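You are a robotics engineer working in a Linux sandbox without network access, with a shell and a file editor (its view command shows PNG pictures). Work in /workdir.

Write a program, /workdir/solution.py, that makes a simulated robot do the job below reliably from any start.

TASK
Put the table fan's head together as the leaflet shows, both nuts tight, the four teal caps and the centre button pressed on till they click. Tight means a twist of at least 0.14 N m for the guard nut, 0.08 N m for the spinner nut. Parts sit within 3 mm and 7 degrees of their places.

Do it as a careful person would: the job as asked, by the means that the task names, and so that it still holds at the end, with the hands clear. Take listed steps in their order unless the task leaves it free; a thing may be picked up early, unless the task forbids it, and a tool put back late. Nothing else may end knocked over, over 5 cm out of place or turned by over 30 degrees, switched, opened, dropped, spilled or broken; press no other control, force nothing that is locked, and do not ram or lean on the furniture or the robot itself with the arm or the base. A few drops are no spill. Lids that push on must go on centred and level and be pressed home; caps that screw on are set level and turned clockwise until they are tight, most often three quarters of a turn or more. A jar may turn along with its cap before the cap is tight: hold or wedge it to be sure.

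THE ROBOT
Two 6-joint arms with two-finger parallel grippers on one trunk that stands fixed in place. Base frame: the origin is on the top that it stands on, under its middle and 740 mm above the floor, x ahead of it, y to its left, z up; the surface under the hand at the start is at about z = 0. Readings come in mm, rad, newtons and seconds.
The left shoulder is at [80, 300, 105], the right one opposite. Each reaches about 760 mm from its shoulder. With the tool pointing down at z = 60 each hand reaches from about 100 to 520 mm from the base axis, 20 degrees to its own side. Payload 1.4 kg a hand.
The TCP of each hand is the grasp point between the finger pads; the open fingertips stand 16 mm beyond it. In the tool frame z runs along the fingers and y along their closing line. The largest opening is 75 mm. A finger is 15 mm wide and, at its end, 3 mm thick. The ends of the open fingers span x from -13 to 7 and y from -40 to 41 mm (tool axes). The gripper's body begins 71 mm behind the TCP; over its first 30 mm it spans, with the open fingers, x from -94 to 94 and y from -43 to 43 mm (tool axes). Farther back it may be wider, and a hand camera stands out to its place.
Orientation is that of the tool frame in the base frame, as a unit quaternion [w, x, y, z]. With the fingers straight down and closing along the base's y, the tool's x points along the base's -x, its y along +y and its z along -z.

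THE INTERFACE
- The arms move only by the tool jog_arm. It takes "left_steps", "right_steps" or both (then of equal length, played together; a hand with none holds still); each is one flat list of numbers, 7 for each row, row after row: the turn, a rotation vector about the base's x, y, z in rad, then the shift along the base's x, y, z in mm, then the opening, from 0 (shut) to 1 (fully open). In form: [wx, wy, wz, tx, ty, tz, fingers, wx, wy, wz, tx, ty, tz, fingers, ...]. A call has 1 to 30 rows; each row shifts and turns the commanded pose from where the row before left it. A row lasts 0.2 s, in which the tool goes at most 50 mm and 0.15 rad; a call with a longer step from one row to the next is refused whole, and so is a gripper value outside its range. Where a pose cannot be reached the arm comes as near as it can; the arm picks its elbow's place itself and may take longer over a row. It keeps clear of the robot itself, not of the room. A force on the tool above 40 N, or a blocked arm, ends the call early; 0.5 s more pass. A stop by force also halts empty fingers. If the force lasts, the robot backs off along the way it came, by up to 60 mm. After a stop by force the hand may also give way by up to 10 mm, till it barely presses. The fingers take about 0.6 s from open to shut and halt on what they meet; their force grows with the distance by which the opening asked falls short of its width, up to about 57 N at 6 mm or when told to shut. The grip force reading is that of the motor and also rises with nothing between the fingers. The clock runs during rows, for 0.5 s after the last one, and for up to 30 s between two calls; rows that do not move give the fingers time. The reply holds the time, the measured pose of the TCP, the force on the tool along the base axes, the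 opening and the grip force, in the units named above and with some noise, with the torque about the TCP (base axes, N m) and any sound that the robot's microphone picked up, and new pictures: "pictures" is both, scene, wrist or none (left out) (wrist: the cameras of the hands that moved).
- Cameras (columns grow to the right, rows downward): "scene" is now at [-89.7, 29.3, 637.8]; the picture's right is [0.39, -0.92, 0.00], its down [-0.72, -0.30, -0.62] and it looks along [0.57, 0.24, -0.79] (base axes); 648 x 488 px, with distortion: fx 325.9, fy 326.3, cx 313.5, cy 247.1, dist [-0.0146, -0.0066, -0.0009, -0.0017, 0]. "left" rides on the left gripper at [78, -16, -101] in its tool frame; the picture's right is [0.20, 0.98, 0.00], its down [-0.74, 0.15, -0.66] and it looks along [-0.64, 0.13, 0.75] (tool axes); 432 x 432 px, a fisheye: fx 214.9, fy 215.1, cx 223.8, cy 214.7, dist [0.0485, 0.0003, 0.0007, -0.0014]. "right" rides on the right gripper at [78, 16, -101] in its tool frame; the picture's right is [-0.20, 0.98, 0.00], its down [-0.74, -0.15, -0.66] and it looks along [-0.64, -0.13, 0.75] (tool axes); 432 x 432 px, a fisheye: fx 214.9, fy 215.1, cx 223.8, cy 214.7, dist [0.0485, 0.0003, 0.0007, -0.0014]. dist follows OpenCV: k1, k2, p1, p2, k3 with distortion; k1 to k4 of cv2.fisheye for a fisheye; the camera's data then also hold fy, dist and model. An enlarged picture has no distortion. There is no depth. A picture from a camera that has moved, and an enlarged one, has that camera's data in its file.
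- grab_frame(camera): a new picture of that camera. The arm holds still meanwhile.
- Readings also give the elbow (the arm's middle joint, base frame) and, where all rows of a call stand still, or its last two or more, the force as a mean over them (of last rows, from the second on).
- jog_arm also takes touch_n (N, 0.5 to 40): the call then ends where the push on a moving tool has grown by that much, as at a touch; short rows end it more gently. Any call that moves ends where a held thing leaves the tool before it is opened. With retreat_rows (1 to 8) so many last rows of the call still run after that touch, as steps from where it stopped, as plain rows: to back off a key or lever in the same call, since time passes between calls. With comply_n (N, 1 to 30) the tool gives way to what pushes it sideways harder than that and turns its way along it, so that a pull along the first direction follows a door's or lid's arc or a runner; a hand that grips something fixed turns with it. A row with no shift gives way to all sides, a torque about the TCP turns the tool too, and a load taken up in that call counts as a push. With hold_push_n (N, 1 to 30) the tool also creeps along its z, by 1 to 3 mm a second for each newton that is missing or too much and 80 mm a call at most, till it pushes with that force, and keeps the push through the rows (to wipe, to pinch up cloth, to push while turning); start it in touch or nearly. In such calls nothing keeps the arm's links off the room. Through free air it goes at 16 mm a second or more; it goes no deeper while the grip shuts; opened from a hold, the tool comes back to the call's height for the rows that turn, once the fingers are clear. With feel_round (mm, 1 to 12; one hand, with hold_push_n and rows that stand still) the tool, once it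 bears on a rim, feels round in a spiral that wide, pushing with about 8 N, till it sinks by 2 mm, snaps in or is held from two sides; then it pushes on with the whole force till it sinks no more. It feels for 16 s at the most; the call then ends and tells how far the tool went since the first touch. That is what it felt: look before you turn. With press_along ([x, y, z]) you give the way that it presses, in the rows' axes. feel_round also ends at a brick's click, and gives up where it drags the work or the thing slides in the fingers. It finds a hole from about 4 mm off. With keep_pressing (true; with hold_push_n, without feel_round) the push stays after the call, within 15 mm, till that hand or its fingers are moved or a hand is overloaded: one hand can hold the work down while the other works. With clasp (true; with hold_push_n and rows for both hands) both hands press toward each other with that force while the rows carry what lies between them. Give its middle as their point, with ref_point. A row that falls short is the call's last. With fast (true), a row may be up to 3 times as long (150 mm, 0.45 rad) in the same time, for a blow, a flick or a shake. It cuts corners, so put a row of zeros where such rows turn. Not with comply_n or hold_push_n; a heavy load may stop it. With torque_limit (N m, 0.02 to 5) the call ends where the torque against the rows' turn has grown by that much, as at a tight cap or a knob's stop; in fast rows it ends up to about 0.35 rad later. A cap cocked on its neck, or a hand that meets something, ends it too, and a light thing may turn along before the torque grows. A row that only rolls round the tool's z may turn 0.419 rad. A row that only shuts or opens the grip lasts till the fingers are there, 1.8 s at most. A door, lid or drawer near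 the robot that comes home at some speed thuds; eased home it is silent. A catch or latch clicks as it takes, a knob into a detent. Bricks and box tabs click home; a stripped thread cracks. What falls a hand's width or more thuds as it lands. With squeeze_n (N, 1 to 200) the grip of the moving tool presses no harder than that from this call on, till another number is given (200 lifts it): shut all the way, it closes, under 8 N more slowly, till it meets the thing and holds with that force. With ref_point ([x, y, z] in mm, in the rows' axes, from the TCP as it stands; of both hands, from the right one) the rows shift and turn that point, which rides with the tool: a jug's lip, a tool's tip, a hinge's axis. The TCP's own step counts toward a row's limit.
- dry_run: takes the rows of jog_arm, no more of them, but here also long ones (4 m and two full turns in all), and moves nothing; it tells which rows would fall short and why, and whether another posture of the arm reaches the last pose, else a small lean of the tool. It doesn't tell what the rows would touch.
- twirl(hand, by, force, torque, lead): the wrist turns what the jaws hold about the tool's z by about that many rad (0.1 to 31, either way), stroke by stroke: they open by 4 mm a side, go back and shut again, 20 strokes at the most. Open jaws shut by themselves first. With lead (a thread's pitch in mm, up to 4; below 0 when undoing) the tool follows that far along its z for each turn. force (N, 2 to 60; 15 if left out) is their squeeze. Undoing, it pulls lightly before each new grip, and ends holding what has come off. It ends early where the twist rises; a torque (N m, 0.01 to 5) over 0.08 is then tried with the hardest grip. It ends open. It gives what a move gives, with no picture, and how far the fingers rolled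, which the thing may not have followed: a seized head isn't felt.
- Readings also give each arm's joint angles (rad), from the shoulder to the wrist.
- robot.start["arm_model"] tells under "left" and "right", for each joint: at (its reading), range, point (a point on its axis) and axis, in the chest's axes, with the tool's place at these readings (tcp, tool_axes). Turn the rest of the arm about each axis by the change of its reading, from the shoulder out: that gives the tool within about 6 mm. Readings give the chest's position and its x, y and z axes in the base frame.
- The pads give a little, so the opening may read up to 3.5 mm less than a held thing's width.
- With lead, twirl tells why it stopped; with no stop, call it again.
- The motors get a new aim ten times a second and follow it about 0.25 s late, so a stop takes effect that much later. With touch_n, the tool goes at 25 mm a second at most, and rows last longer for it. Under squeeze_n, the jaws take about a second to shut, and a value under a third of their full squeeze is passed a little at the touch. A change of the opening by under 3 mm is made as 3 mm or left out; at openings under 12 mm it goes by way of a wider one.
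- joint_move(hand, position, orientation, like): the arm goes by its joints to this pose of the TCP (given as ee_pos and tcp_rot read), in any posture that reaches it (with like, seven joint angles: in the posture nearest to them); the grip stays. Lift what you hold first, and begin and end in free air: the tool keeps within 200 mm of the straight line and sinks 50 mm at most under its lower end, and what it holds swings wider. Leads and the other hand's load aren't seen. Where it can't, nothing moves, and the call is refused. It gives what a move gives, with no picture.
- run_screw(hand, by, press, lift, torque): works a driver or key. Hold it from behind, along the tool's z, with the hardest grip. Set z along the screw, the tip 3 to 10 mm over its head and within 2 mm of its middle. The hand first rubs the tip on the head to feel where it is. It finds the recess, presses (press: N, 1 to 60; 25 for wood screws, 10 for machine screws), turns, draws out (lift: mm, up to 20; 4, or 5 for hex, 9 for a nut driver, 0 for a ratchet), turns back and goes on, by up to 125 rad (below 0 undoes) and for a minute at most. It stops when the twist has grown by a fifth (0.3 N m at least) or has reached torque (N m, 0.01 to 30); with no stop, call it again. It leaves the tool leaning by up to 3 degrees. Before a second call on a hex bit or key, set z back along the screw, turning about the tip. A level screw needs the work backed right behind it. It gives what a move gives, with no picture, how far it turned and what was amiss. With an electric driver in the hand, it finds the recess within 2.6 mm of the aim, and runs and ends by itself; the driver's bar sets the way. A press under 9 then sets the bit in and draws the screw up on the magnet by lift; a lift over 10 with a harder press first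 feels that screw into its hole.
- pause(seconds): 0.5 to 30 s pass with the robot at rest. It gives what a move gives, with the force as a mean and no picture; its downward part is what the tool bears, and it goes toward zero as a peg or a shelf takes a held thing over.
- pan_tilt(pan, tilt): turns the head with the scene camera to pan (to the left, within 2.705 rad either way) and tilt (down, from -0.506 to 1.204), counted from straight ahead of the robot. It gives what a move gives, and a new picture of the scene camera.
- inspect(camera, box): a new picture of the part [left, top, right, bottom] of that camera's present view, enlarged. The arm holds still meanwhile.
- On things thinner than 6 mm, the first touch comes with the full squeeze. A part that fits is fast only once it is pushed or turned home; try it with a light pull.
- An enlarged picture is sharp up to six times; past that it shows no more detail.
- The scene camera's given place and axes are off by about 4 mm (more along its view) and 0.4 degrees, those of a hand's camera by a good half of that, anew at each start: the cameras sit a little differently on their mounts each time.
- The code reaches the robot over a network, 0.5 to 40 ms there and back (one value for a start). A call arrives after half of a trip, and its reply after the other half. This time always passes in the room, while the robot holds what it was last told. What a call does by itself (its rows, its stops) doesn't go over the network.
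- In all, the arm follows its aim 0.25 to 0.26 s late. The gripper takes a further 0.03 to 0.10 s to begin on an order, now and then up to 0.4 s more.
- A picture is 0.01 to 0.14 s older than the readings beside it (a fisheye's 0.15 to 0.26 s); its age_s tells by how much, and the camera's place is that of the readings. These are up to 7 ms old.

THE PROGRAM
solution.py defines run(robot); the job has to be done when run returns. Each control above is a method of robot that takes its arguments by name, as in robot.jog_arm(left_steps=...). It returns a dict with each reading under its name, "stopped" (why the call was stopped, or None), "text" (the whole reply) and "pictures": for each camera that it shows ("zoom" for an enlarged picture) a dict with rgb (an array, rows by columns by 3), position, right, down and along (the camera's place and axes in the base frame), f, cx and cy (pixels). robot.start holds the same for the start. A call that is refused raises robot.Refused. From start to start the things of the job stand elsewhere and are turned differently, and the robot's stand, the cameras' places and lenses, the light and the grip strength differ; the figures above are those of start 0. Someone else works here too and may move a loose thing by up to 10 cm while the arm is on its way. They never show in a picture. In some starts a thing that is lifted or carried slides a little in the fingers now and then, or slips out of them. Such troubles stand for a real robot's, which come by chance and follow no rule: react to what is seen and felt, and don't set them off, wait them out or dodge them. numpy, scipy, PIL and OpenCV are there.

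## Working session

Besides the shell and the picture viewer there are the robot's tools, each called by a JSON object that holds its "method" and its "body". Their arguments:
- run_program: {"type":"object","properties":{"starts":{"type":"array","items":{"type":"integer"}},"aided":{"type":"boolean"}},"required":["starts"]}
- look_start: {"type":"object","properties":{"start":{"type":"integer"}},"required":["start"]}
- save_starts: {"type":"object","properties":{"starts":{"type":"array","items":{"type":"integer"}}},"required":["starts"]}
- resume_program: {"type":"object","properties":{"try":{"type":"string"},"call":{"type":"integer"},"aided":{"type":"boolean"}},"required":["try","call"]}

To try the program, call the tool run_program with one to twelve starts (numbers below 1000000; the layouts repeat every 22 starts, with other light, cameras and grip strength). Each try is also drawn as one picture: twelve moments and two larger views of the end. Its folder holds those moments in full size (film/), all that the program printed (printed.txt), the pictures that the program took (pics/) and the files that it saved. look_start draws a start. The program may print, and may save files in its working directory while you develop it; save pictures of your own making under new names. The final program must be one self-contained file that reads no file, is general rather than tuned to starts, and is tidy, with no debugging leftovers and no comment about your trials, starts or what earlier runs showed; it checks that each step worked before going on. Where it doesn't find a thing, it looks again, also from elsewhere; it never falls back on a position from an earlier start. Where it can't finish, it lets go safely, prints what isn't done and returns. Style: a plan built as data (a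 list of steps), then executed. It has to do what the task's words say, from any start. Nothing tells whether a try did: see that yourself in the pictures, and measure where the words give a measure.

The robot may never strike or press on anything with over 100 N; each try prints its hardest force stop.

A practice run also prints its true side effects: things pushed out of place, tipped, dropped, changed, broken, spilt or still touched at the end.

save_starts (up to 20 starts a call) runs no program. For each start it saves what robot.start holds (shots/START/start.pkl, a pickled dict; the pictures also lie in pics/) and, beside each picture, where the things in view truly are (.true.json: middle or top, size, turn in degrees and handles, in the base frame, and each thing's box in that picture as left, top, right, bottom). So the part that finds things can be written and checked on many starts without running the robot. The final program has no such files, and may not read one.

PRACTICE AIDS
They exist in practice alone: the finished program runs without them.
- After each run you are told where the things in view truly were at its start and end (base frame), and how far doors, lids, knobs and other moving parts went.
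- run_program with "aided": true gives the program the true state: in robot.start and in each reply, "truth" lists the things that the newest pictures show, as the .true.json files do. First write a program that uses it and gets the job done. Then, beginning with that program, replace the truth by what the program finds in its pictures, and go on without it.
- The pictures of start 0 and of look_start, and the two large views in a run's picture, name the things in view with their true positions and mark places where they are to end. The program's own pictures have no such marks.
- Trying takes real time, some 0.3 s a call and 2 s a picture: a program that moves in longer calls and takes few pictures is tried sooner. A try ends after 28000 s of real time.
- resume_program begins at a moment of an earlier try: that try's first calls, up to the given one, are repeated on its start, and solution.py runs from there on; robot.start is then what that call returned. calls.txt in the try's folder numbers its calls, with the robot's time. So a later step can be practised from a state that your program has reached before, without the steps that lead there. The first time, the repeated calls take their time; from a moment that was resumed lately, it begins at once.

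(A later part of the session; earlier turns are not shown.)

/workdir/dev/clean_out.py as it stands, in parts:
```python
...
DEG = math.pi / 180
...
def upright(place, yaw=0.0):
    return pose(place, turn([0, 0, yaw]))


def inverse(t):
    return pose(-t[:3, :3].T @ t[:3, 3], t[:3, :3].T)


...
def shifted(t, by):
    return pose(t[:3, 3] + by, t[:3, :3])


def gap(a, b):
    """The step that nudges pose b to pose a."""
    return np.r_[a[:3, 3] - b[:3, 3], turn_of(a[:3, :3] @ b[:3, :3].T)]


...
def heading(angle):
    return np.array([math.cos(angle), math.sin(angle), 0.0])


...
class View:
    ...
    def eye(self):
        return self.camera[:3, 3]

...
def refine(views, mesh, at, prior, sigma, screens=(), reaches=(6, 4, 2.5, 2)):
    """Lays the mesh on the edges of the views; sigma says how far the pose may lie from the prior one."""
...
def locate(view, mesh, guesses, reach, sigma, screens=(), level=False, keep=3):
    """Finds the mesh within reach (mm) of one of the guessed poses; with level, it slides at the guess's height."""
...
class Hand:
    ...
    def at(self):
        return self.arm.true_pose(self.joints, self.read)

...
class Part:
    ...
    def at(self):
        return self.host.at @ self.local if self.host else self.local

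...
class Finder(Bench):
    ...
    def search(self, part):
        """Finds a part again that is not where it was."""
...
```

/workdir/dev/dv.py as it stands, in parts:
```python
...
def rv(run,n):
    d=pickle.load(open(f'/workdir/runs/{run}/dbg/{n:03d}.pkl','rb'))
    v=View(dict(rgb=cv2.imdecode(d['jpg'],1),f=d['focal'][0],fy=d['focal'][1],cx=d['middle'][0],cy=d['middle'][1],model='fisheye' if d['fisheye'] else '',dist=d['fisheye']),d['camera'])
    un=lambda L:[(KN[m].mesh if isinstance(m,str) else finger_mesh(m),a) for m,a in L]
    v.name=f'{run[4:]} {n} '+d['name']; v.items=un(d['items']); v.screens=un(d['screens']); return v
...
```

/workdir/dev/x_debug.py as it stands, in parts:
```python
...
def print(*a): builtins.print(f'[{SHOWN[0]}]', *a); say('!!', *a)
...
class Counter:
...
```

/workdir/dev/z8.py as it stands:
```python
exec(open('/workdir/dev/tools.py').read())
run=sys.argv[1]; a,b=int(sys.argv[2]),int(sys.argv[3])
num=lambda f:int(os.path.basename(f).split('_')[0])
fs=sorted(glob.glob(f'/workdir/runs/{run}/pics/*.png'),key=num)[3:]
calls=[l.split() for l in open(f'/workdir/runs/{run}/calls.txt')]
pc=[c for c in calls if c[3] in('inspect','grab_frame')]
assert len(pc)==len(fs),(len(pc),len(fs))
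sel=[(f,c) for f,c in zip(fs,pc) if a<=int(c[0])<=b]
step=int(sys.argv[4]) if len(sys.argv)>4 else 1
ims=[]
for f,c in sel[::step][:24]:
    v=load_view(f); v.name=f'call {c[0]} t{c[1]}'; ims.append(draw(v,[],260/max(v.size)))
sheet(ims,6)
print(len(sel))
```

```bash
cd /workdir; cat dev/c_view.py; grep -n "class Part" -A62 dev/d_parts.py
```

```text
# ---------------------------------------------------------------- pictures

class View:
    """A picture with its lens and the camera's pose."""

    def __init__(self, picture, camera):
        self.rgb, self.camera = np.asarray(picture["rgb"]), camera
        self.focal = np.array([picture["f"], picture.get("fy", picture["f"])], float)
        self.middle = np.array([picture["cx"], picture["cy"]], float)
        self.fisheye = list(picture["dist"]) if picture.get("model") == "fisheye" else None
        self.size = np.array(self.rgb.shape[1::-1])
        self._slopes, self.edge_maps = None, {}

    @property
    def eye(self):
        return self.camera[:3, 3]

    def pixels(self, points):
        local = (np.asarray(points, float) - self.eye) @ self.camera[:3, :3]
        flat, depth = local[..., :2], local[..., 2:]
        if self.fisheye is None:
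            return self.middle + self.focal * flat / np.maximum(depth, 1e-3)
        off = np.maximum(np.linalg.norm(flat, axis=-1, keepdims=True), 1e-9)
        return self.middle + self.focal * flat / off * self._bent(np.minimum(np.arctan2(off, depth), 1.6))

    def _bent(self, angle):
        return angle * (1 + sum(k * angle ** (2 * i + 2) for i, k in enumerate(self.fisheye)))

    def rays(self, pixels):
        flat = (np.asarray(pixels, float) - self.middle) / self.focal
        off = np.maximum(np.linalg.norm(flat, axis=-1, keepdims=True), 1e-9)
        table = np.linspace(0, 1.6, 400)
        angle = np.arctan(off) if self.fisheye is None else np.interp(off, self._bent(table), table)
        return np.concatenate([flat / off * np.sin(angle), np.cos(angle)], -1) @ self.camera[:3, :3].T

    def on_level(self, pixels, z):
        ray = self.rays(pixels)
        return self.eye + ray * (z - self.eye[2]) / np.minimum(ray[..., 2:], -1e-3)

    def shows(self, pixels, border=3):
        inside = ((pixels >= border) & (pixels <= self.size - 1 - border)).all(-1)
        if self.fisheye is not None:
            inside &= np.linalg.norm(pixels - self.middle, axis=-1) < 1.08 * self.focal[0]
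        return inside

    def scale(self, point):
        """Pixels per mm at the point."""
        ray = point - self.eye
        a = np.cross(ray, self.camera[:3, 1])
        b = np.cross(ray, a)
        u = self.pixels([point, point + a / np.linalg.norm(a), point + b / np.linalg.norm(b)])
        return math.sqrt(abs(np.linalg.det(u[1:] - u[0])))

    @property
    def slopes(self):
        """Slopes of the colours along the columns and the rows, and a gain that lifts those in dark places."""
        if self._slopes is None:
            level = cv2.GaussianBlur(self.rgb.astype(np.float32), (0, 0), 0.9)
            light = cv2.GaussianBlur(level.mean(2), (0, 0), 2.0) + 6
            gain = 25 / (light * np.percentile(light, 60))
            self._slopes = [cv2.Sobel(level, cv2.CV_32F, *order, ksize=3) / 8 for order in ((1, 0), (0, 1))] + [gain]
        return self._slopes


def sample(image, pixels):
    pixels = np.asarray(pixels, np.float32)
    return cv2.remap(image, pixels[..., 0], pixels[..., 1], cv2.INTER_LINEAR)


class Contour:
    """The visible edges of a posed mesh in a view, as samples with their normals in the picture."""

    def __init__(self, view, mesh, at, screens=(), pitch=5.0):
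        eye = carry(inverse(at), view.eye)
        middle = mesh.points.mean(0)
        spacing = pitch / view.scale(carry(at, middle)) / np.linalg.norm(middle - eye)
        ends, share, out = mesh.contour(eye, spacing)
        a, b = mesh.points[ends[:, 0]], mesh.points[ends[:, 1]]
        local = a + (b - a) * share[:, None]
        world = carry(at, local)
        pixels = view.pixels(world)
        keep = view.shows(pixels)
        keep[keep] = ~mesh.hides(eye, local[keep])
        for other, there in screens:
            back = inverse(there)
            keep[keep] = ~other.hides(carry(back, view.eye), carry(back, world[keep]), -1.0)
        along = view.pixels(carry(at, local + (b - a) * 0.01)) - pixels
        along /= np.maximum(np.linalg.norm(along, axis=1, keepdims=True), 1e-12)
        normals = along @ [[0, 1], [-1, 0]]
        outward = np.sign(((view.pixels(carry(at, local + out * 0.01)) - pixels) * normals).sum(1))
        self.local, self.pixels = local[keep], pixels[keep]
        self.normals = (normals * np.where(outward < 0, -1, 1)[:, None])[keep]
        self.outline, self.tone = (out.any(1) & mesh.tone.any())[keep], mesh.tone

    def __len__(self):
        return len(self.pixels)


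def edge_strength(across, along):
    """How clear an edge is, 0 to 1, from the squared slopes across and along it."""
    power = np.maximum(across - 2.5 * along, 0)
    return power / (power + 0.06)


def nearest_edges(view, contour, reach):
    """For each sample the offset along its normal to the likeliest edge, and how clear that is."""
    offsets = np.arange(-reach - 0.5, reach + 0.6, 0.5)
    n = contour.normals[:, None]
    spots = contour.pixels[:, None] + n * offsets[:, None]
    gx, gy, gain = (sample(slope, spots) for slope in view.slopes)
    change = gx * n[..., :1] + gy * n[..., 1:]
    across = (change ** 2).sum(-1)
    along = ((gy * n[..., :1] - gx * n[..., 1:]) ** 2).sum(-1)
    peak = (across[:, 1:-1] >= across[:, :-2]) & (across[:, 1:-1] > across[:, 2:])
    fitting = np.where(contour.outline[:, None] & (change @ contour.tone > 0), 0.3, 1.0)
    clear = (edge_strength(across * gain, along * gain) * fitting)[:, 1:-1] * peak
    best = np.argmax(clear * np.exp(-(offsets[1:-1] / reach) ** 2), 1)
    row = np.arange(len(best))
    before, top, after = (np.sqrt(across[row, best + k]) for k in range(3))
    fine = np.clip(0.5 * (before - after) / np.minimum(before - 2 * top + after, -1e-9), -0.5, 0.5)
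    return offsets[best + 1] + 0.5 * fine, clear[row, best]


def best_shift(view, contour, reach):
    """The shift of the contour in the picture, within reach, that lays it on the most edges, and its score."""
    step = max(1, int(round(reach / 14)))
    span, margin = int(reach // step), 14 * step + 8
    key = (step, tuple(contour.tone))
    if key not in view.edge_maps:
        gx, gy, gain = view.slopes
        xx, xy, yy = ((a * b).sum(-1) * gain for a, b in ((gx, gx), (gx, gy), (gy, gy)))
        tx, ty = gx @ contour.tone, gy @ contour.tone
        maps = {}
        for kind in range(12):
            c, s = math.cos(kind * math.pi / 12), math.sin(kind * math.pi / 12)
            across = c * c * xx + 2 * c * s * xy + s * s * yy
            clear = edge_strength(across, xx + yy - across)
            rising = c * tx + s * ty > 0
            shares = {(kind, False): 1.0, (kind, True): 1 - 0.7 * rising, (kind + 12, True): 0.3 + 0.7 * rising}
            for name, share in shares.items():
                wide = cv2.dilate((clear * share).astype(np.float32), np.ones((step | 1, step | 1), np.uint8))
                maps[name] = np.pad(cv2.GaussianBlur(wide, (0, 0), 0.6 * step), margin)
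            maps[kind + 12, False] = maps[kind, False]
        view.edge_maps[key] = maps
    kinds = np.rint(np.arctan2(contour.normals[:, 1], contour.normals[:, 0]) * 12 / math.pi).astype(int) % 24
    corners = np.rint(contour.pixels).astype(int) + margin - span * step
    wide = 2 * span * step + 1
    score = np.zeros((2 * span + 1,) * 2, np.float32)
    for kind, outline, (x, y) in zip(kinds, contour.outline, corners):
        score += view.edge_maps[key][kind, bool(outline)][y:y + wide:step, x:x + wide:step]
    y, x = np.unravel_index(np.argmax(score), score.shape)
    return np.array([x - span, y - span]) * step, score[y, x] / (len(contour) + 10)


class Fit:
    """A pose found in pictures: its information matrix and the share of the contour that lies on edges."""

    def __init__(self, at, information, quality, count):
        self.at, self.information, self.quality, self.count = at, information, quality, count


def refine(views, mesh, at, prior, sigma, screens=(), reaches=(6, 4, 2.5, 2)):
    """Lays the mesh on the edges of the views; sigma says how far the pose may lie from the prior one."""
    stiff = np.diag(1 / np.asarray(sigma, float) ** 2)
    information, quality, count = np.zeros((6, 6)), 0.0, 0
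    for reach in reaches:
        found = []
        for view in views:
            contour = Contour(view, mesh, at, screens)
            if len(contour) > 3:
                offset, clear = nearest_edges(view, contour, reach)
                found.append((view, contour, (contour.pixels * contour.normals).sum(1) + offset, clear))
        if not found:
            break
        clear = np.concatenate([f[3] for f in found])

        def misses(t):
            return np.concatenate([(v.pixels(carry(t, c.local)) * c.normals).sum(1) - aim for v, c, aim, _ in found])

        miss = misses(at)
        tiny = np.diag([1e-2] * 3 + [1e-4] * 3)
        slope = np.stack([(misses(nudged(at, d)) - miss) / d.max() for d in tiny], 1)
        for width in (1.0, 0.7, 0.5, 0.4):
            weight = clear / (1 + (miss / (width * reach)) ** 2) ** 2
            information = slope.T @ (slope * weight[:, None]) / 4
            step = np.linalg.solve(information + stiff, stiff @ gap(prior, at) - slope.T @ (weight * miss) / 4)
            at = nudged(at, step)
            miss = misses(at)
        quality, count = float(np.mean((clear > 0.25) & (np.abs(miss) < 1.2))), len(miss)
    return Fit(at, information, quality, count)


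def slide(view, mesh, at, reach, screens, level):
    """The pose moved across the view, by up to reach pixels, onto the most edges, and its score."""
    contour = Contour(view, mesh, at, screens, 7.0)
    if len(contour) < 8:
        return at, 0.0
    shift, score = best_shift(view, contour, reach)
    point = carry(at, contour.local.mean(0))
    pixel = view.pixels(point) + shift
    if level:
        return shifted(at, view.on_level(pixel, point[2]) - point), score
    ray = (point - view.eye) / np.linalg.norm(point - view.eye)
    swing = turn(np.cross(ray, view.rays(pixel)))
    return pose(view.eye - swing @ view.eye, swing) @ at, score


def locate(view, mesh, guesses, reach, sigma, screens=(), level=False, keep=3):
    """Finds the mesh within reach (mm) of one of the guessed poses; with level, it slides at the guess's height."""
    span = int(np.clip(reach * view.scale(carry(guesses[0], mesh.points.mean(0))), 3, 110))
    starts = []
    for guess in guesses:
        at, score = slide(view, mesh, guess, span, screens, level)
        if span > 24:
            at, score = slide(view, mesh, at, 22, screens, level)
        starts.append((score, at, guess))
    starts.sort(key=lambda start: -start[0])
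    fits = [refine([view], mesh, at, guess, sigma, screens, (8, 6, 4, 3, 2)) for _, at, guess in starts[:keep]]
    return max(fits, key=lambda fit: fit.quality)



def by_wires(view, kind, fit, sigma, screens, steps=48):
    """The fit of a guard, turned to where its wires show as light lines."""
    pitch = 2 * math.pi / WIRES
    circle = np.array([heading(angle) for angle in np.arange(WIRES * steps) * pitch / steps])
    pixels = view.pixels(carry(fit.at, [radius * circle + height * UP for radius, height in kind.wire]))
    white = sample(cv2.GaussianBlur(view.rgb.min(2).astype(np.float32), (0, 0), 0.8), pixels)
    ridge = white - np.maximum(np.roll(white, steps // 4, 1), np.roll(white, -steps // 4, 1))
    score = (np.clip(ridge, -40, 40) * view.shows(pixels)).reshape(-1, steps).mean(0)
    score = sum(np.roll(score, k) * (4 - abs(k)) / 16 for k in range(-3, 4))
    if score.max() - np.median(score) < 4.5:
        return fit
    starts = [fit.at @ upright((0, 0, 0), (np.argmax(score) / steps - 0.5 + k) * pitch) for k in (0, -1, 1)]
    fits = [refine([view], kind.mesh, at, at, (*sigma[:5], 0.002), screens, (6, 4, 3, 2)) for at in starts]
    return max(fits, key=lambda found: found.quality + 0.02 * (found is fits[0]))
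```

```bash
cd /workdir/dev; python z8.py 078_start271 430 560 1; cp ../pics/m.png ../pics/m1.png; python z8.py 078_start271 820 900 1; cp ../pics/m.png ../pics/m2.png; sed -n 436,500p ../runs/078_start271/calls.txt | tr '\n' ';'
```

```text
17
18
436 632.2 s pause;437 634.8 s jog_arm;438 634.8 s inspect;439 637.6 s jog_arm;440 639.3 s jog_arm;441 640.9 s jog_arm;442 642.4 s jog_arm;443 644.0 s jog_arm;444 645.5 s jog_arm;445 647.1 s jog_arm;446 648.6 s jog_arm;447 650.2 s jog_arm;448 655.7 s jog_arm;449 656.7 s jog_arm;450 658.4 s jog_arm;451 659.6 s jog_arm;452 659.7 s dry_run;453 662.0 s jog_arm;454 663.0 s pause;455 663.1 s grab_frame;456 663.3 s inspect;457 682.8 s dry_run;458 682.9 s dry_run;459 685.2 s jog_arm;460 686.3 s pause;461 687.3 s pause;462 689.9 s jog_arm;463 691.8 s jog_arm;464 691.9 s inspect;465 697.8 s jog_arm;466 699.4 s jog_arm;467 701.1 s jog_arm;468 702.7 s jog_arm;469 704.2 s jog_arm;470 705.8 s jog_arm;471 707.3 s jog_arm;472 708.9 s jog_arm;473 710.5 s jog_arm;474 716.1 s jog_arm;475 717.0 s jog_arm;476 718.6 s jog_arm;477 719.7 s jog_arm;478 719.8 s dry_run;479 722.1 s jog_arm;480 723.2 s pause;481 723.2 s grab_frame;482 723.4 s inspect;483 742.1 s dry_run;484 742.2 s dry_run;485 744.8 s jog_arm;486 745.8 s pause;487 748.3 s jog_arm;488 750.3 s jog_arm;489 750.3 s inspect;490 756.0 s jog_arm;491 757.5 s jog_arm;492 759.0 s jog_arm;493 760.6 s jog_arm;494 762.1 s jog_arm;495 763.7 s jog_arm;496 765.2 s jog_arm;497 766.8 s jog_arm;498 772.1 s jog_arm;499 773.2 s jog_arm;500 774.7 s jog_arm;
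```

View /workdir/pics/m1.png

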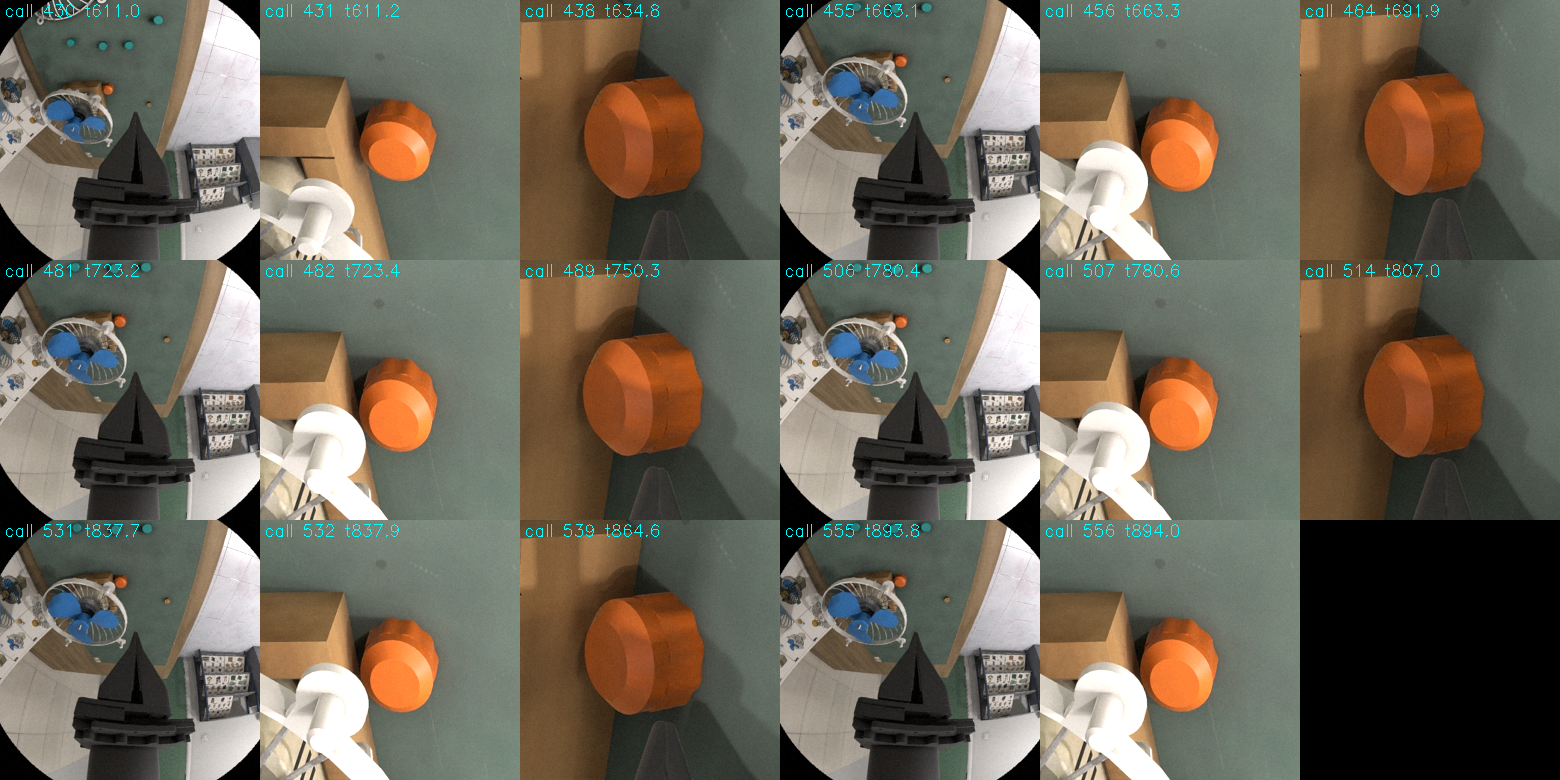

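```bash
cd /workdir/dev; python z8.py 078_start271 370 432 1; cp ../pics/m.png ../pics/m1.png; cd ../runs/078_start271; ls pics | sed -n '1,400p' | grep png | awk 'NR>150' | head -5; python - <<'E'
import json,glob,os,numpy as np
num=lambda f:int(os.path.basename(f).split('_')[0])
fs=sorted(glob.glob('pics/*.png'),key=num)[3:]
calls=[l.split() for l in open('calls.txt')]
pc=[c for c in calls if c[3] in('inspect','grab_frame')]
for f,c in zip(fs,pc):
    if 380<int(c[0])<900 and c[3]=='inspect':
        j=json.load(open(f.replace('.png','.json')))
        print(c[0],np.round(j['position']),np.round(j['along'],2))
E
```

```text
16
208_zoom.png
209_zoom.png
222_zoom.png
223_zoom.png
228_zoom.png
383 [566. 257.  90.] [ 1.    0.04 -0.04]
385 [568. 258.  70.] [ 1.    0.05 -0.06]
395 [569. 258.  71.] [ 1.    0.05 -0.06]
400 [384. 141. 176.] [ 0.95 -0.31 -0.07]
401 [384. 141. 176.] [ 0.95 -0.31 -0.07]
403 [386. 141. 174.] [ 0.95 -0.31 -0.06]
404 [386. 141. 174.] [ 0.95 -0.31 -0.06]
409 [385. 141. 166.] [ 0.95 -0.31 -0.06]
410 [385. 141. 166.] [ 0.95 -0.31 -0.06]
418 [386. 140. 162.] [ 0.95 -0.31 -0.06]
419 [386. 140. 162.] [ 0.95 -0.31 -0.06]
425 [361. 322.  97.] [ 0.63 -0.76 -0.19]
431 [314. 238. 266.] [ 0.8  -0.06 -0.6 ]
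438 [412. 284. 112.] [ 0.62 -0.6  -0.51]
456 [356. 218. 256.] [ 0.86 -0.12 -0.5 ]
464 [411. 283. 112.] [ 0.62 -0.6  -0.51]
482 [355. 218. 254.] [ 0.86 -0.12 -0.49]
489 [412. 282. 112.] [ 0.62 -0.6  -0.51]
507 [355. 216. 256.] [ 0.86 -0.11 -0.5 ]
514 [411. 282. 111.] [ 0.61 -0.6  -0.51]
532 [355. 217. 255.] [ 0.86 -0.11 -0.5 ]
539 [411. 283. 112.] [ 0.62 -0.59 -0.51]
556 [356. 218. 255.] [ 0.86 -0.12 -0.5 ]
564 [412. 283. 112.] [ 0.62 -0.6  -0.51]
581 [354. 216. 256.] [ 0.86 -0.11 -0.5 ]
588 [412. 283. 113.] [ 0.62 -0.6  -0.51]
607 [355. 217. 256.] [ 0.86 -0.11 -0.5 ]
618 [412. 282. 113.] [ 0.62 -0.6  -0.51]
636 [355. 217. 256.] [ 0.86 -0.11 -0.5 ]
644 [413. 283. 113.] [ 0.62 -0.6  -0.51]
663 [354. 216. 254.] [ 0.86 -0.11 -0.49]
670 [410. 282. 113.] [ 0.62 -0.59 -0.51]
687 [355. 217. 256.] [ 0.86 -0.11 -0.5 ]
694 [412. 282. 111.] [ 0.62 -0.6  -0.51]
711 [354. 217. 256.] [ 0.86 -0.11 -0.5 ]
719 [412. 282. 114.] [ 0.62 -0.59 -0.51]
737 [356. 217. 256.] [ 0.86 -0.11 -0.5 ]
744 [413. 284. 112.] [ 0.62 -0.6  -0.51]
761 [356. 218. 259.] [ 0.86 -0.11 -0.5 ]
770 [412. 282. 113.] [ 0.62 -0.6  -0.52]
790 [356. 216. 255.] [ 0.86 -0.11 -0.5 ]
797 [411. 283. 112.] [ 0.62 -0.6  -0.51]
815 [355. 216. 254.] [ 0.86 -0.11 -0.5 ]
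825 [355. 153. 115.] [ 0.82  0.23 -0.52]
843 [329. 206. 260.] [ 0.83 -0.15 -0.54]
849 [407. 314.  65.] [ 0.33 -0.94  0.  ]
852 [404. 311.  48.] [ 0.33 -0.94  0.01]
856 [403. 311.  42.] [ 0.33 -0.94  0.  ]
862 [388.  42. 158.] [0.89 0.45 0.  ]
863 [388.  42. 158.] [0.89 0.45 0.  ]
869 [390.  42. 153.] [0.9  0.45 0.01]
870 [390.  42. 153.] [0.9  0.45 0.01]
876 [391.  41. 152.] [0.89 0.45 0.  ]
877 [391.  41. 152.] [0.89 0.45 0.  ]
883 [391.  44. 150.] [0.89 0.45 0.01]
884 [391.  44. 150.] [0.89 0.45 0.01]
890 [390.  41. 154.] [ 0.89  0.45 -0.01]
891 [390.  41. 154.] [ 0.89  0.45 -0.01]
893 [389.  40. 149.] [ 0.89  0.45 -0.01]
894 [389.  40. 149.] [ 0.89  0.45 -0.01]
```

View /workdir/pics/m1.png

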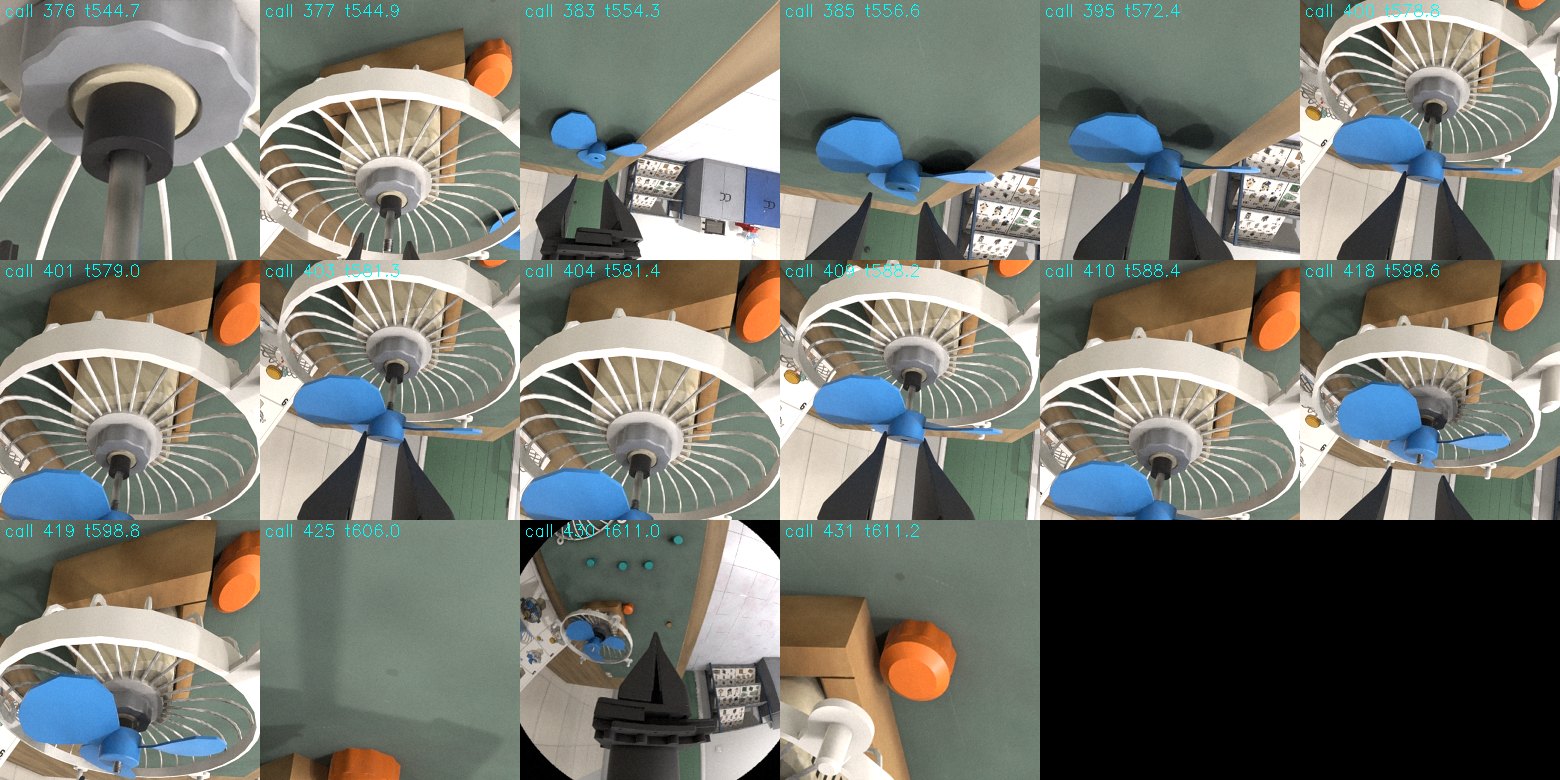

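View /workdir/pics/m2.png

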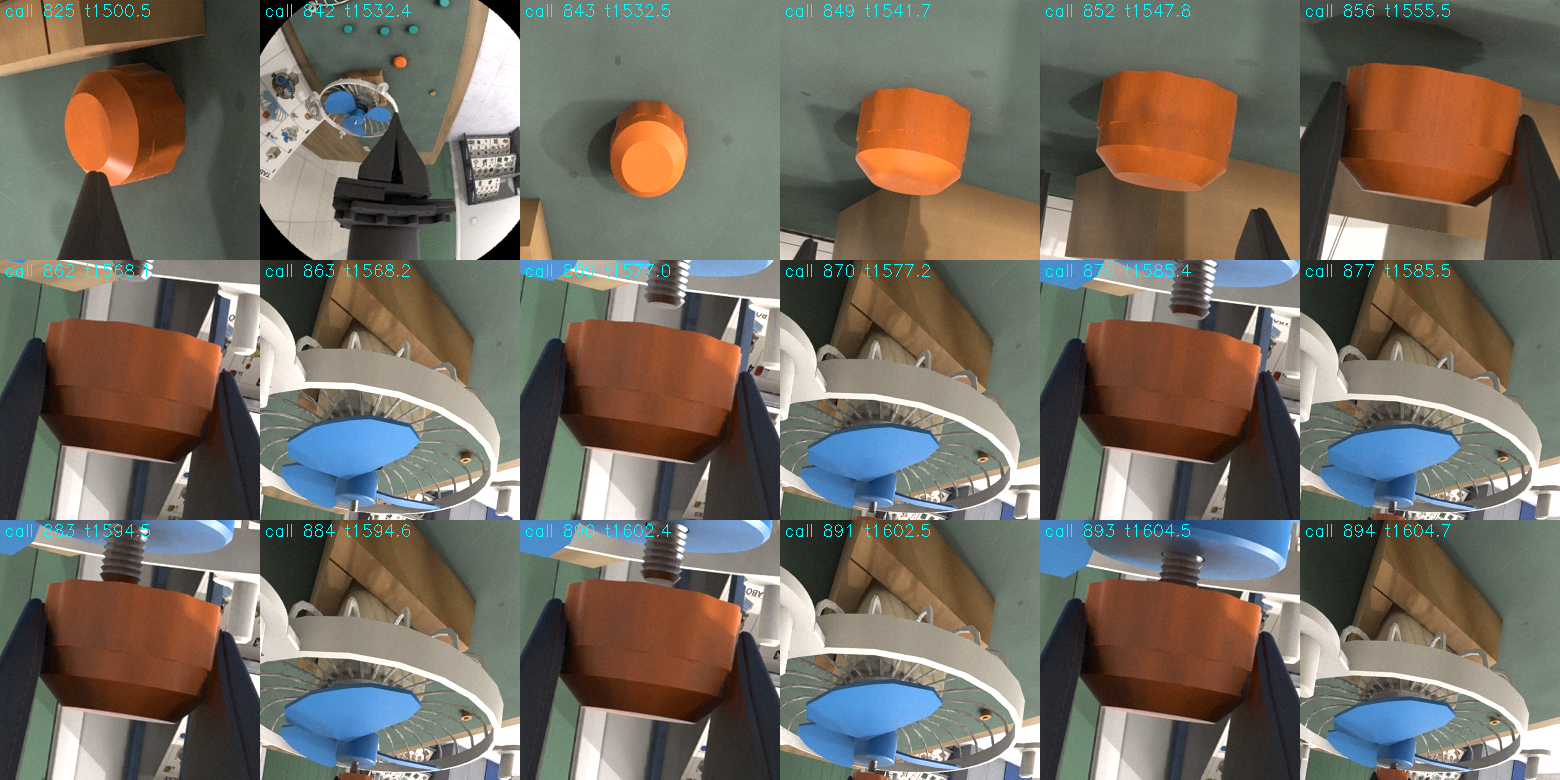

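```bash
cd /workdir/dev; cat tools.py | head -70; cat dv.py | head -40; grep -n "^class Part" -A60 *.py | grep -v "^clean\|^base" | cut -d- -f3- | head -80; nproc
```

```text
import sys,json,glob,pickle,os
def _load(*names):
    for n in names: exec(compile(open(f'/workdir/dev/{n}.py').read(),n+'.py','exec'),globals())
_load('a_geom','b_mesh','c_view','d_parts','e_arm','f_hand')
np.set_printoptions(precision=2,suppress=True,linewidth=170)
def load_view(path):
    c=json.load(open(path[:-4]+'.json')); c['rgb']=cv2.imread(path)[...,::-1].copy()
    R=Rotation.from_matrix(np.array([c['right'],c['down'],c['along']]).T).as_matrix()
    v=View(c,pose(c['position'],R)); v.name=os.path.basename(path)[:-4]; return v
def draw(view,items,k=2,screens=(),gain=1.3):
    im=cv2.resize(np.clip(view.rgb[...,::-1]*gain,0,255).astype(np.uint8),None,fx=k,fy=k,interpolation=cv2.INTER_CUBIC)
    for (mesh,at),col in zip(items,[(0,0,255),(0,255,255),(255,0,255),(255,255,0)]*9):
        c=Contour(view,mesh,at,screens,4.0)
        for u in (c.pixels+0.5)*k-0.5: cv2.circle(im,tuple(np.rint(u*16).astype(int)),14,col,-1,cv2.LINE_AA,4)
    cv2.putText(im,getattr(view,'name',''),(4,16),0,0.55,(255,255,0),1)
    return im
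def sheet(ims,cols,path='/workdir/pics/m.png'):
    h=max(i.shape[0] for i in ims); w=max(i.shape[1] for i in ims)
    W=np.zeros((h*((len(ims)+cols-1)//cols),w*cols,3),np.uint8)
    for i,im in enumerate(ims): W[(i//cols)*h:(i//cols)*h+im.shape[0],(i%cols)*w:(i%cols)*w+im.shape[1]]=im
    cv2.imwrite(path,W)
def dimfit(views,ats,build,P,free,reaches=(8,6,4,3,2,2),sig=None):
    """joint fit of per-view poses and shape parameters"""
    P=dict(P); ats=list(ats); P0=dict(P); nf=len(free)
    for reach in reaches:
        mesh=build(P); F=[]
        for v,at in zip(views,ats):
            c=Contour(v,mesh,at,(),3.0); off,cl=nearest_edges(v,c,reach); F.append((c,(c.pixels*c.normals).sum(1)+off,cl))
        def miss(mesh,ats):
            out=[]
            for v,at,(c,aim,cl) in zip(views,ats,F):
                a,b=mesh.points[c.ends[:,0]],mesh.points[c.ends[:,1]]
                out.append((v.pixels(carry(at,a+(b-a)*c.share[:,None]))*c.normals).sum(1)-aim)
            return np.concatenate(out)
        cl=np.concatenate([f[2] for f in F]); m=miss(mesh,ats); J=[]
        for k in free:
            Q=dict(P);Q[k]+=1e-2; J.append((miss(build(Q),ats)-m)/1e-2)
        for i in range(len(ats)):
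            for d in np.diag([1e-2]*3+[1e-4]*3):
                A=list(ats);A[i]=nudged(A[i],d); J.append((miss(mesh,A)-m)/d.max())
        J=np.stack(J,1); x=np.zeros(J.shape[1]); S=np.r_[np.full(nf,1.0),np.tile(sig if sig is not None else [.01]*3+[100]*3,len(ats))]
        for wd in (1,.7,.5,.4):
            r=m+J@x; w=cl/(1+(r/(wd*reach))**2)**2; H=J.T@(J*w[:,None])+np.diag(S); x-=np.linalg.solve(H,J.T@(w*r)+S*x)
        for k,d in zip(free,x): P[k]+=d
        ats=[nudged(a,x[nf+6*i:nf+6*i+6]) for i,a in enumerate(ats)]
    r=m+J@x; sd=np.sqrt(np.diag(np.linalg.inv(H)))
    print('q',np.mean((cl>.25)&(abs(r)<1.2)).round(2),{k:f'{P[k]:.2f}±{s:.2f}' for k,s in zip(free,sd)})
    return P,ats
def as_view(c):
    R=Rotation.from_matrix(np.array([c['right'],c['down'],c['along']]).T).as_matrix()
    return View(c,pose(c['position'],R))
def dbg_view(path):
    d=pickle.load(open(path,'rb'))
    v=View(dict(rgb=d['rgb'],f=d['focal'][0],fy=d['focal'][1],cx=d['middle'][0],cy=d['middle'][1],model='fisheye' if d['fisheye'] else '',dist=d['fisheye']),d['camera'])
    v.name=os.path.basename(path)[:-4]+' '+d['name']; v.d=d; return v
# usage: dv.py run cols scale numbers...   (a-b ranges allowed; run:number for others)
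exec(open('/workdir/dev/tools.py').read())
KN={k.name:k for k in list(globals().values()) if isinstance(k,Kind)}
def rv(run,n):
    d=pickle.load(open(f'/workdir/runs/{run}/dbg/{n:03d}.pkl','rb'))
    v=View(dict(rgb=cv2.imdecode(d['jpg'],1),f=d['focal'][0],fy=d['focal'][1],cx=d['middle'][0],cy=d['middle'][1],model='fisheye' if d['fisheye'] else '',dist=d['fisheye']),d['camera'])
    un=lambda L:[(KN[m].mesh if isinstance(m,str) else finger_mesh(m),a) for m,a in L]
    v.name=f'{run[4:]} {n} '+d['name']; v.items=un(d['items']); v.screens=un(d['screens']); return v
if __name__=='__main__':
    run,cols,k=sys.argv[1],int(sys.argv[2]),float(sys.argv[3]); ims=[]
    for a in sys.argv[4:]:
        if ':' in a: run,a=a.split(':')
        a=[int(x) for x in a.split('-')]
        for n in range(a[0],a[-1]+1):
            v=rv(run,n); ims.append(draw(v,v.items,k*432/max(v.size),v.screens))
    sheet(ims,cols)

g_room.py:12:class Part:
    """A thing and where it was last seen; once it sits on a host, it goes along with that."""

    def __init__(self, kind, local, host=None):
        self.kind, self.local, self.host, self.fallen = kind, local, host, False

    @property
    def at(self):
        return self.host.at @ self.local if self.host else self.local

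    @at.setter
    def at(self, there):
        self.local, self.host = there, None

    @property
    def tipped(self):
        return tilt_of(self.at) > 10 * DEG

    @property
    def place(self):
        return self.at[:3, 3]

    @property
    def screen(self):
        return self.kind.mesh, self.at

    @property
    def ball(self):
        return carry(self.at, UP * self.kind.height / 2), math.hypot(self.kind.radius, self.kind.height / 2)

    def rings(self):
        if self.tipped:
            points, middle = carry(self.at, self.kind.mesh.points), self.ball[0][:2]
            return np.array([(*middle, 0, np.linalg.norm(points[:, :2] - middle, axis=1).max(), 0, points[:, 2].max())])
        rings = self.kind.bulk.copy()
        feet = carry(self.at, rings[:, [0, 1, 4]])
        rings[:, 5] += feet[:, 2] - rings[:, 4]
        rings[:, [0, 1, 4]] = feet
        return rings


def lying(kind, middle, axes):
    """The pose of a thing with these axes that lies on the board under the point."""
    at = pose(middle, axes) @ pose(-UP * kind.height / 2)
    return shifted(at, (BOARD - carry(at, kind.mesh.points)[:, 2].min()) * UP)


def rings_of(parts):
    return np.vstack([part.rings() for part in parts] + [OTHER_SIDE, SHOULDER])


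def clearance(points, rings, enough=30.0):
    """The least distance from the points to the rings, up to enough; it is below 0 inside them."""
    low, high = points.min(0) - enough, points.max(0) + enough
    near = (rings[:, :2] + rings[:, 3:4] > low[:2]) & (rings[:, :2] - rings[:, 3:4] < high[:2])
    rings = rings[near.all(1) & (rings[:, 5] > low[2])]
    points = points[points[:, 2] < rings[:, 5].max(initial=-1e3) + enough]
    if not len(points):
        return enough
    off = np.hypot(points[:, :1] - rings[:, 0], points[:, 1:2] - rings[:, 1])
    beside = np.maximum(np.where(rings[:, 2] > 0, rings[:, 2], -1e3) - off, off - rings[:, 3])
2
```

```bash
cd /workdir/dev; cat > z9.py <<'E'
__name__='x'
exec(open('/workdir/dev/dv.py').read())
import re,time
exec(open('/workdir/dev/h_bench.py').read().split('def best_first')[1].join(['def best_first','']))
HOST = np.array([1.5, 1.5, 1.5, 0.01, 0.01, 0.02])
ALL_ROUND = np.vstack([np.eye(3), -np.eye(3), [(x, y, z) for x in (-0.7, 0.7) for y in (-0.7, 0.7) for z in (-0.7, 0.7)]])
rng=np.random.default_rng(0)
for run in sys.argv[1:]:
    L=open(f'/workdir/runs/{run}/log.txt').read().splitlines()
    ns=[int(re.match(r'\[(\d+)\]',l)[1]) for l in L if re.match(r'\[\d+\]  host ',l)]
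    for n in ns[::8]:
        v=rv(run,n); mesh,at=v.items[0]
        d=rng.choice([8,15,28]); way=heading(rng.uniform(0,6.3)); yaw=rng.normal()*d/12*DEG
        guess=shifted(at@upright((0,0,0),yaw),d*way)
        # only fingers and held things stay put
        screens=[(m, (guess@inverse(at)@a if np.linalg.norm(a[:2,3]-at[:2,3])<3 and i else a)) for i,(m,a) in enumerate(v.screens)]
        fit=locate(v,mesh,[guess],3,HOST,screens)
        for far in (1,2):
            if far==1 or fit.quality<0.4:
                fit=max(fit,*[refine([v],mesh,shifted(guess,2.5*far*w),guess,far*HOST,screens,(8,6,4,3,2)) for w in ALL_ROUND],key=lambda f:f.quality)
        t=time.time()
        gs=[shifted(guess@upright((0,0,0),a*DEG),(x,y,0)) for a in (0,) for x in (-24,-12,0,12,24) for y in (-24,-12,0,12,24)]
        wide=locate(v,mesh,gs,9,(20,20,1.5,0.01,0.01,0.1),screens,level=True,keep=4)
        print(v.name,'| off',d,f'yaw {yaw/DEG:.1f} narrow q{fit.quality:.2f} err {np.linalg.norm(gap(fit.at,at)[:3]):.1f} | wide q{wide.quality:.2f} err {np.linalg.norm(gap(wide.at,at)[:3]):.1f} yaw {gap(wide.at,at)[5]/DEG:.1f} t{time.time()-t:.1f}',flush=True)
E
(timeout 280 python z9.py 072_start226 072_start233 > /tmp/a.txt &  timeout 280 python z9.py 072_start232 072_start240 > /tmp/b.txt; wait); cat /tmp/a.txt /tmp/b.txt
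```

```text
start226 54 housing q0.78 n359 | off 28 yaw 1.5 narrow q0.23 err 23.9 | wide q0.80 err 0.2 yaw -0.0 t0.2
start226 70 housing q0.72 n327 | off 15 yaw -0.7 narrow q0.70 err 0.9 | wide q0.71 err 0.4 yaw -0.0 t0.2
start226 91 housing q0.49 n313 | off 15 yaw 1.2 narrow q0.24 err 17.4 | wide q0.47 err 0.1 yaw -0.1 t0.2
start226 107 housing q0.54 n169 | off 28 yaw -3.0 narrow q0.20 err 26.4 | wide q0.37 err 0.4 yaw -0.1 t0.3
start226 135 housing q0.52 n301 | off 8 yaw -1.6 narrow q0.42 err 10.1 | wide q0.59 err 0.1 yaw -0.0 t0.3
start226 156 housing q0.49 n199 | off 28 yaw -2.9 narrow q0.17 err 25.6 | wide q0.31 err 0.4 yaw -0.2 t0.2
start226 177 rear guard q0.66 n403 | off 28 yaw -0.7 narrow q0.29 err 26.3 | wide q0.27 err 10.7 yaw -1.1 t0.5
start226 196 cage q0.56 n1645 | off 8 yaw 0.7 narrow q0.48 err 0.8 | wide q0.54 err 0.0 yaw -0.0 t4.3
start226 219 cage q0.67 n1952 | off 15 yaw -0.8 narrow q0.34 err 10.6 | wide q0.67 err 0.1 yaw -0.0 t6.3
start226 241 cage q0.62 n1406 | off 8 yaw 0.6 narrow q0.43 err 3.6 | wide q0.64 err 0.0 yaw -0.0 t1.5
start233 74 housing q0.78 n384 | off 28 yaw -2.2 narrow q0.19 err 22.4 | wide q0.77 err 0.1 yaw -0.0 t0.1
start233 90 housing q0.71 n337 | off 15 yaw 0.3 narrow q0.38 err 9.9 | wide q0.68 err 0.1 yaw -0.0 t0.4
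start233 111 housing q0.49 n237 | off 28 yaw -0.4 narrow q0.16 err 23.4 | wide q0.38 err 0.3 yaw 0.2 t0.3
start233 130 housing q0.50 n371 | off 28 yaw 0.5 narrow q0.18 err 26.3 | wide q0.45 err 0.3 yaw -0.1 t0.3
start233 156 housing q0.54 n202 | off 15 yaw -0.2 narrow q0.23 err 14.4 | wide q0.36 err 0.0 yaw 0.1 t0.3
start233 177 housing q0.47 n129 | off 8 yaw 1.0 narrow q0.42 err 0.7 | wide q0.40 err 0.1 yaw -0.1 t0.3
start233 206 cage q0.58 n1679 | off 28 yaw 3.1 narrow q0.30 err 25.1 | wide q0.57 err 0.4 yaw 0.2 t3.8
start233 225 cage q0.65 n1910 | off 15 yaw 0.3 narrow q0.42 err 9.4 | wide q0.65 err 0.0 yaw -0.0 t1.3
start233 262 cage q0.68 n1027 | off 8 yaw 1.3 narrow q0.67 err 0.6 | wide q0.69 err 0.0 yaw 0.0 t0.5
start232 58 housing q0.78 n380 | off 28 yaw 1.5 narrow q0.19 err 26.8 | wide q0.78 err 0.1 yaw -0.0 t0.2
start232 74 housing q0.74 n324 | off 15 yaw -0.7 narrow q0.67 err 0.5 | wide q0.71 err 0.1 yaw -0.0 t0.2
start232 95 housing q0.47 n272 | off 15 yaw 1.2 narrow q0.25 err 17.4 | wide q0.42 err 0.4 yaw -0.1 t0.2
start232 114 housing q0.55 n413 | off 28 yaw -3.0 narrow q0.17 err 32.7 | wide q0.57 err 0.1 yaw 0.0 t0.3
start232 135 housing q0.51 n313 | off 8 yaw -1.6 narrow q0.47 err 1.1 | wide q0.48 err 0.5 yaw -0.9 t0.3
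start232 156 housing q0.47 n176 | off 28 yaw -2.9 narrow q0.15 err 25.5 | wide q0.20 err 1.0 yaw -1.7 t0.3
start232 177 rear guard q0.67 n276 | off 28 yaw -0.7 narrow q0.32 err 24.0 | wide q0.58 err 0.1 yaw -0.1 t0.4
start232 196 cage q0.60 n1400 | off 8 yaw 0.7 narrow q0.53 err 1.9 | wide q0.57 err 0.4 yaw 0.2 t3.2
start232 220 cage q0.71 n1238 | off 15 yaw -0.8 narrow q0.42 err 12.0 | wide q0.71 err 0.0 yaw -0.0 t2.5
start232 242 cage q0.73 n1616 | off 8 yaw 0.6 narrow q0.65 err 2.0 | wide q0.73 err 0.0 yaw 0.0 t6.1
start240 66 housing q0.74 n425 | off 28 yaw -2.2 narrow q0.17 err 28.0 | wide q0.75 err 0.2 yaw -0.0 t0.4
start240 82 housing q0.71 n329 | off 15 yaw 0.3 narrow q0.43 err 13.9 | wide q0.74 err 0.3 yaw -0.0 t0.2
start240 103 housing q0.48 n261 | off 28 yaw -0.4 narrow q0.14 err 32.0 | wide q0.34 err 0.1 yaw 0.1 t0.3
start240 119 housing q0.52 n184 | off 28 yaw 0.5 narrow q0.22 err 27.4 | wide q0.34 err 0.1 yaw 0.1 t0.4
start240 143 housing q0.48 n312 | off 15 yaw -0.2 narrow q0.23 err 13.0 | wide q0.38 err 0.1 yaw 0.0 t0.5
start240 164 housing q0.43 n176 | off 8 yaw 1.0 narrow q0.36 err 0.9 | wide q0.35 err 0.1 yaw -0.0 t0.3
start240 185 rear guard q0.65 n368 | off 28 yaw 3.1 narrow q0.24 err 30.7 | wide q0.45 err 0.4 yaw 3.5 t0.6
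start240 216 cage q0.58 n1304 | off 15 yaw 0.3 narrow q0.43 err 4.9 | wide q0.59 err 0.0 yaw 0.0 t2.2
start240 240 cage q0.63 n1254 | off 8 yaw 1.3 narrow q0.63 err 0.7 | wide q0.63 err 0.1 yaw -0.0 t2.1
```

```bash
cd /workdir; python - <<'E'
import glob,re,collections
C=collections.Counter()
for f in sorted(glob.glob('runs/0[67]*_start*/log.txt')):
    step=None;series=[];ev=''
    out=[]
    def flush():
        global series
        if series: out.append((step,series)); series=[]
    for l in open(f):
        if ' == ' in l: flush(); step=l.split('== ')[1].split(' call')[0]
        if '>>' in l:
            if 'blocked' in l: ev+='B'
            if 'snap' in l or 'click' in l: ev+='S'
        m=re.search(r'\]  push ([\d.]+) .* lean([\d.]+) .*F \[\S+ \S+ (\S+)\]',l)
        if m:
            if float(m[1])==7: flush()
            series.append((float(m[1]),ev,float(m[2]),float(m[3]))); ev=''
        elif '>>' not in l: ev=''
    flush()
    prev=None
    for st,s in out:
        k=k+1 if st==prev else 0; prev=st
        b=[i for i,x in enumerate(s) if 'B' in x[1]]; c=[i for i,x in enumerate(s) if 'S' in x[1]]
        kind='button' if 'button' in st else 'far' if s[0][2]>43 else 'near'
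        res='none' if not c else 'before' if not b else 'with' if c[0]==b[0] else f'after{c[0]-b[0]}'
        C[kind,k,res]+=1
        if res.startswith('after'): print(f.split('/')[1],st,k,[(x[0],x[1],x[3]) for x in s])
for k in sorted(C): print(k,C[k])
E
grep -n "^CAP\|^BUTTON" -A4 dev/d_parts.py | head -30
```

```text
072_start226 press cap 1 on 2 [(7.0, '', 6.98), (9.0, '', 8.92), (11.0, '', 11.47), (13.0, 'B', 13.21), (15.0, 'BS', 16.88)]
072_start240 press cap 3 on 1 [(7.0, '', 7.47), (9.0, '', 9.77), (11.0, '', 11.38), (13.0, 'B', 13.81), (15.0, 'B', 16.21), (17.0, 'BS', 18.4)]
('button', 0, 'before') 34
('button', 0, 'none') 1
('button', 1, 'before') 1
('far', 0, 'before') 19
('far', 0, 'none') 21
('far', 0, 'with') 2
('far', 1, 'after2') 1
('far', 1, 'before') 8
('far', 1, 'none') 5
('far', 1, 'with') 1
('far', 2, 'after1') 1
('far', 2, 'before') 1
('far', 2, 'none') 1
('far', 3, 'none') 1
('near', 0, 'before') 98
('near', 0, 'none') 1
('near', 1, 'before') 1
131:CAP = Kind(
132-    "cap", Mesh(lathe([(0, 11), (3, 11), (3, 1), (4, 0), (7.5, 0), (7.5, 13), (6.5, 14), (0, 14)]), tone=(-1, 0.5, 0.5)),
133-    [(0, 0, 0, 7.5, 0, 14)])
134:BUTTON = Kind(
135-    "button", Mesh(lathe([(0, 0), (5, 0), (6, 1), (6, 5.4), (17, 5.4), (17, 12), (15, 14), (0, 14)], 32), tone=(1, 0.5, -1)),
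136-    [(0, 0, 0, 17, 0, 14)])
137-STAND = Kind(
138-    "ring stand", Mesh(lathe([(6.5, 0), (13, 0), (13, 8), (6.5, 8), (6.5, 0)]), tone=(1, 0.3, -0.5)),
```

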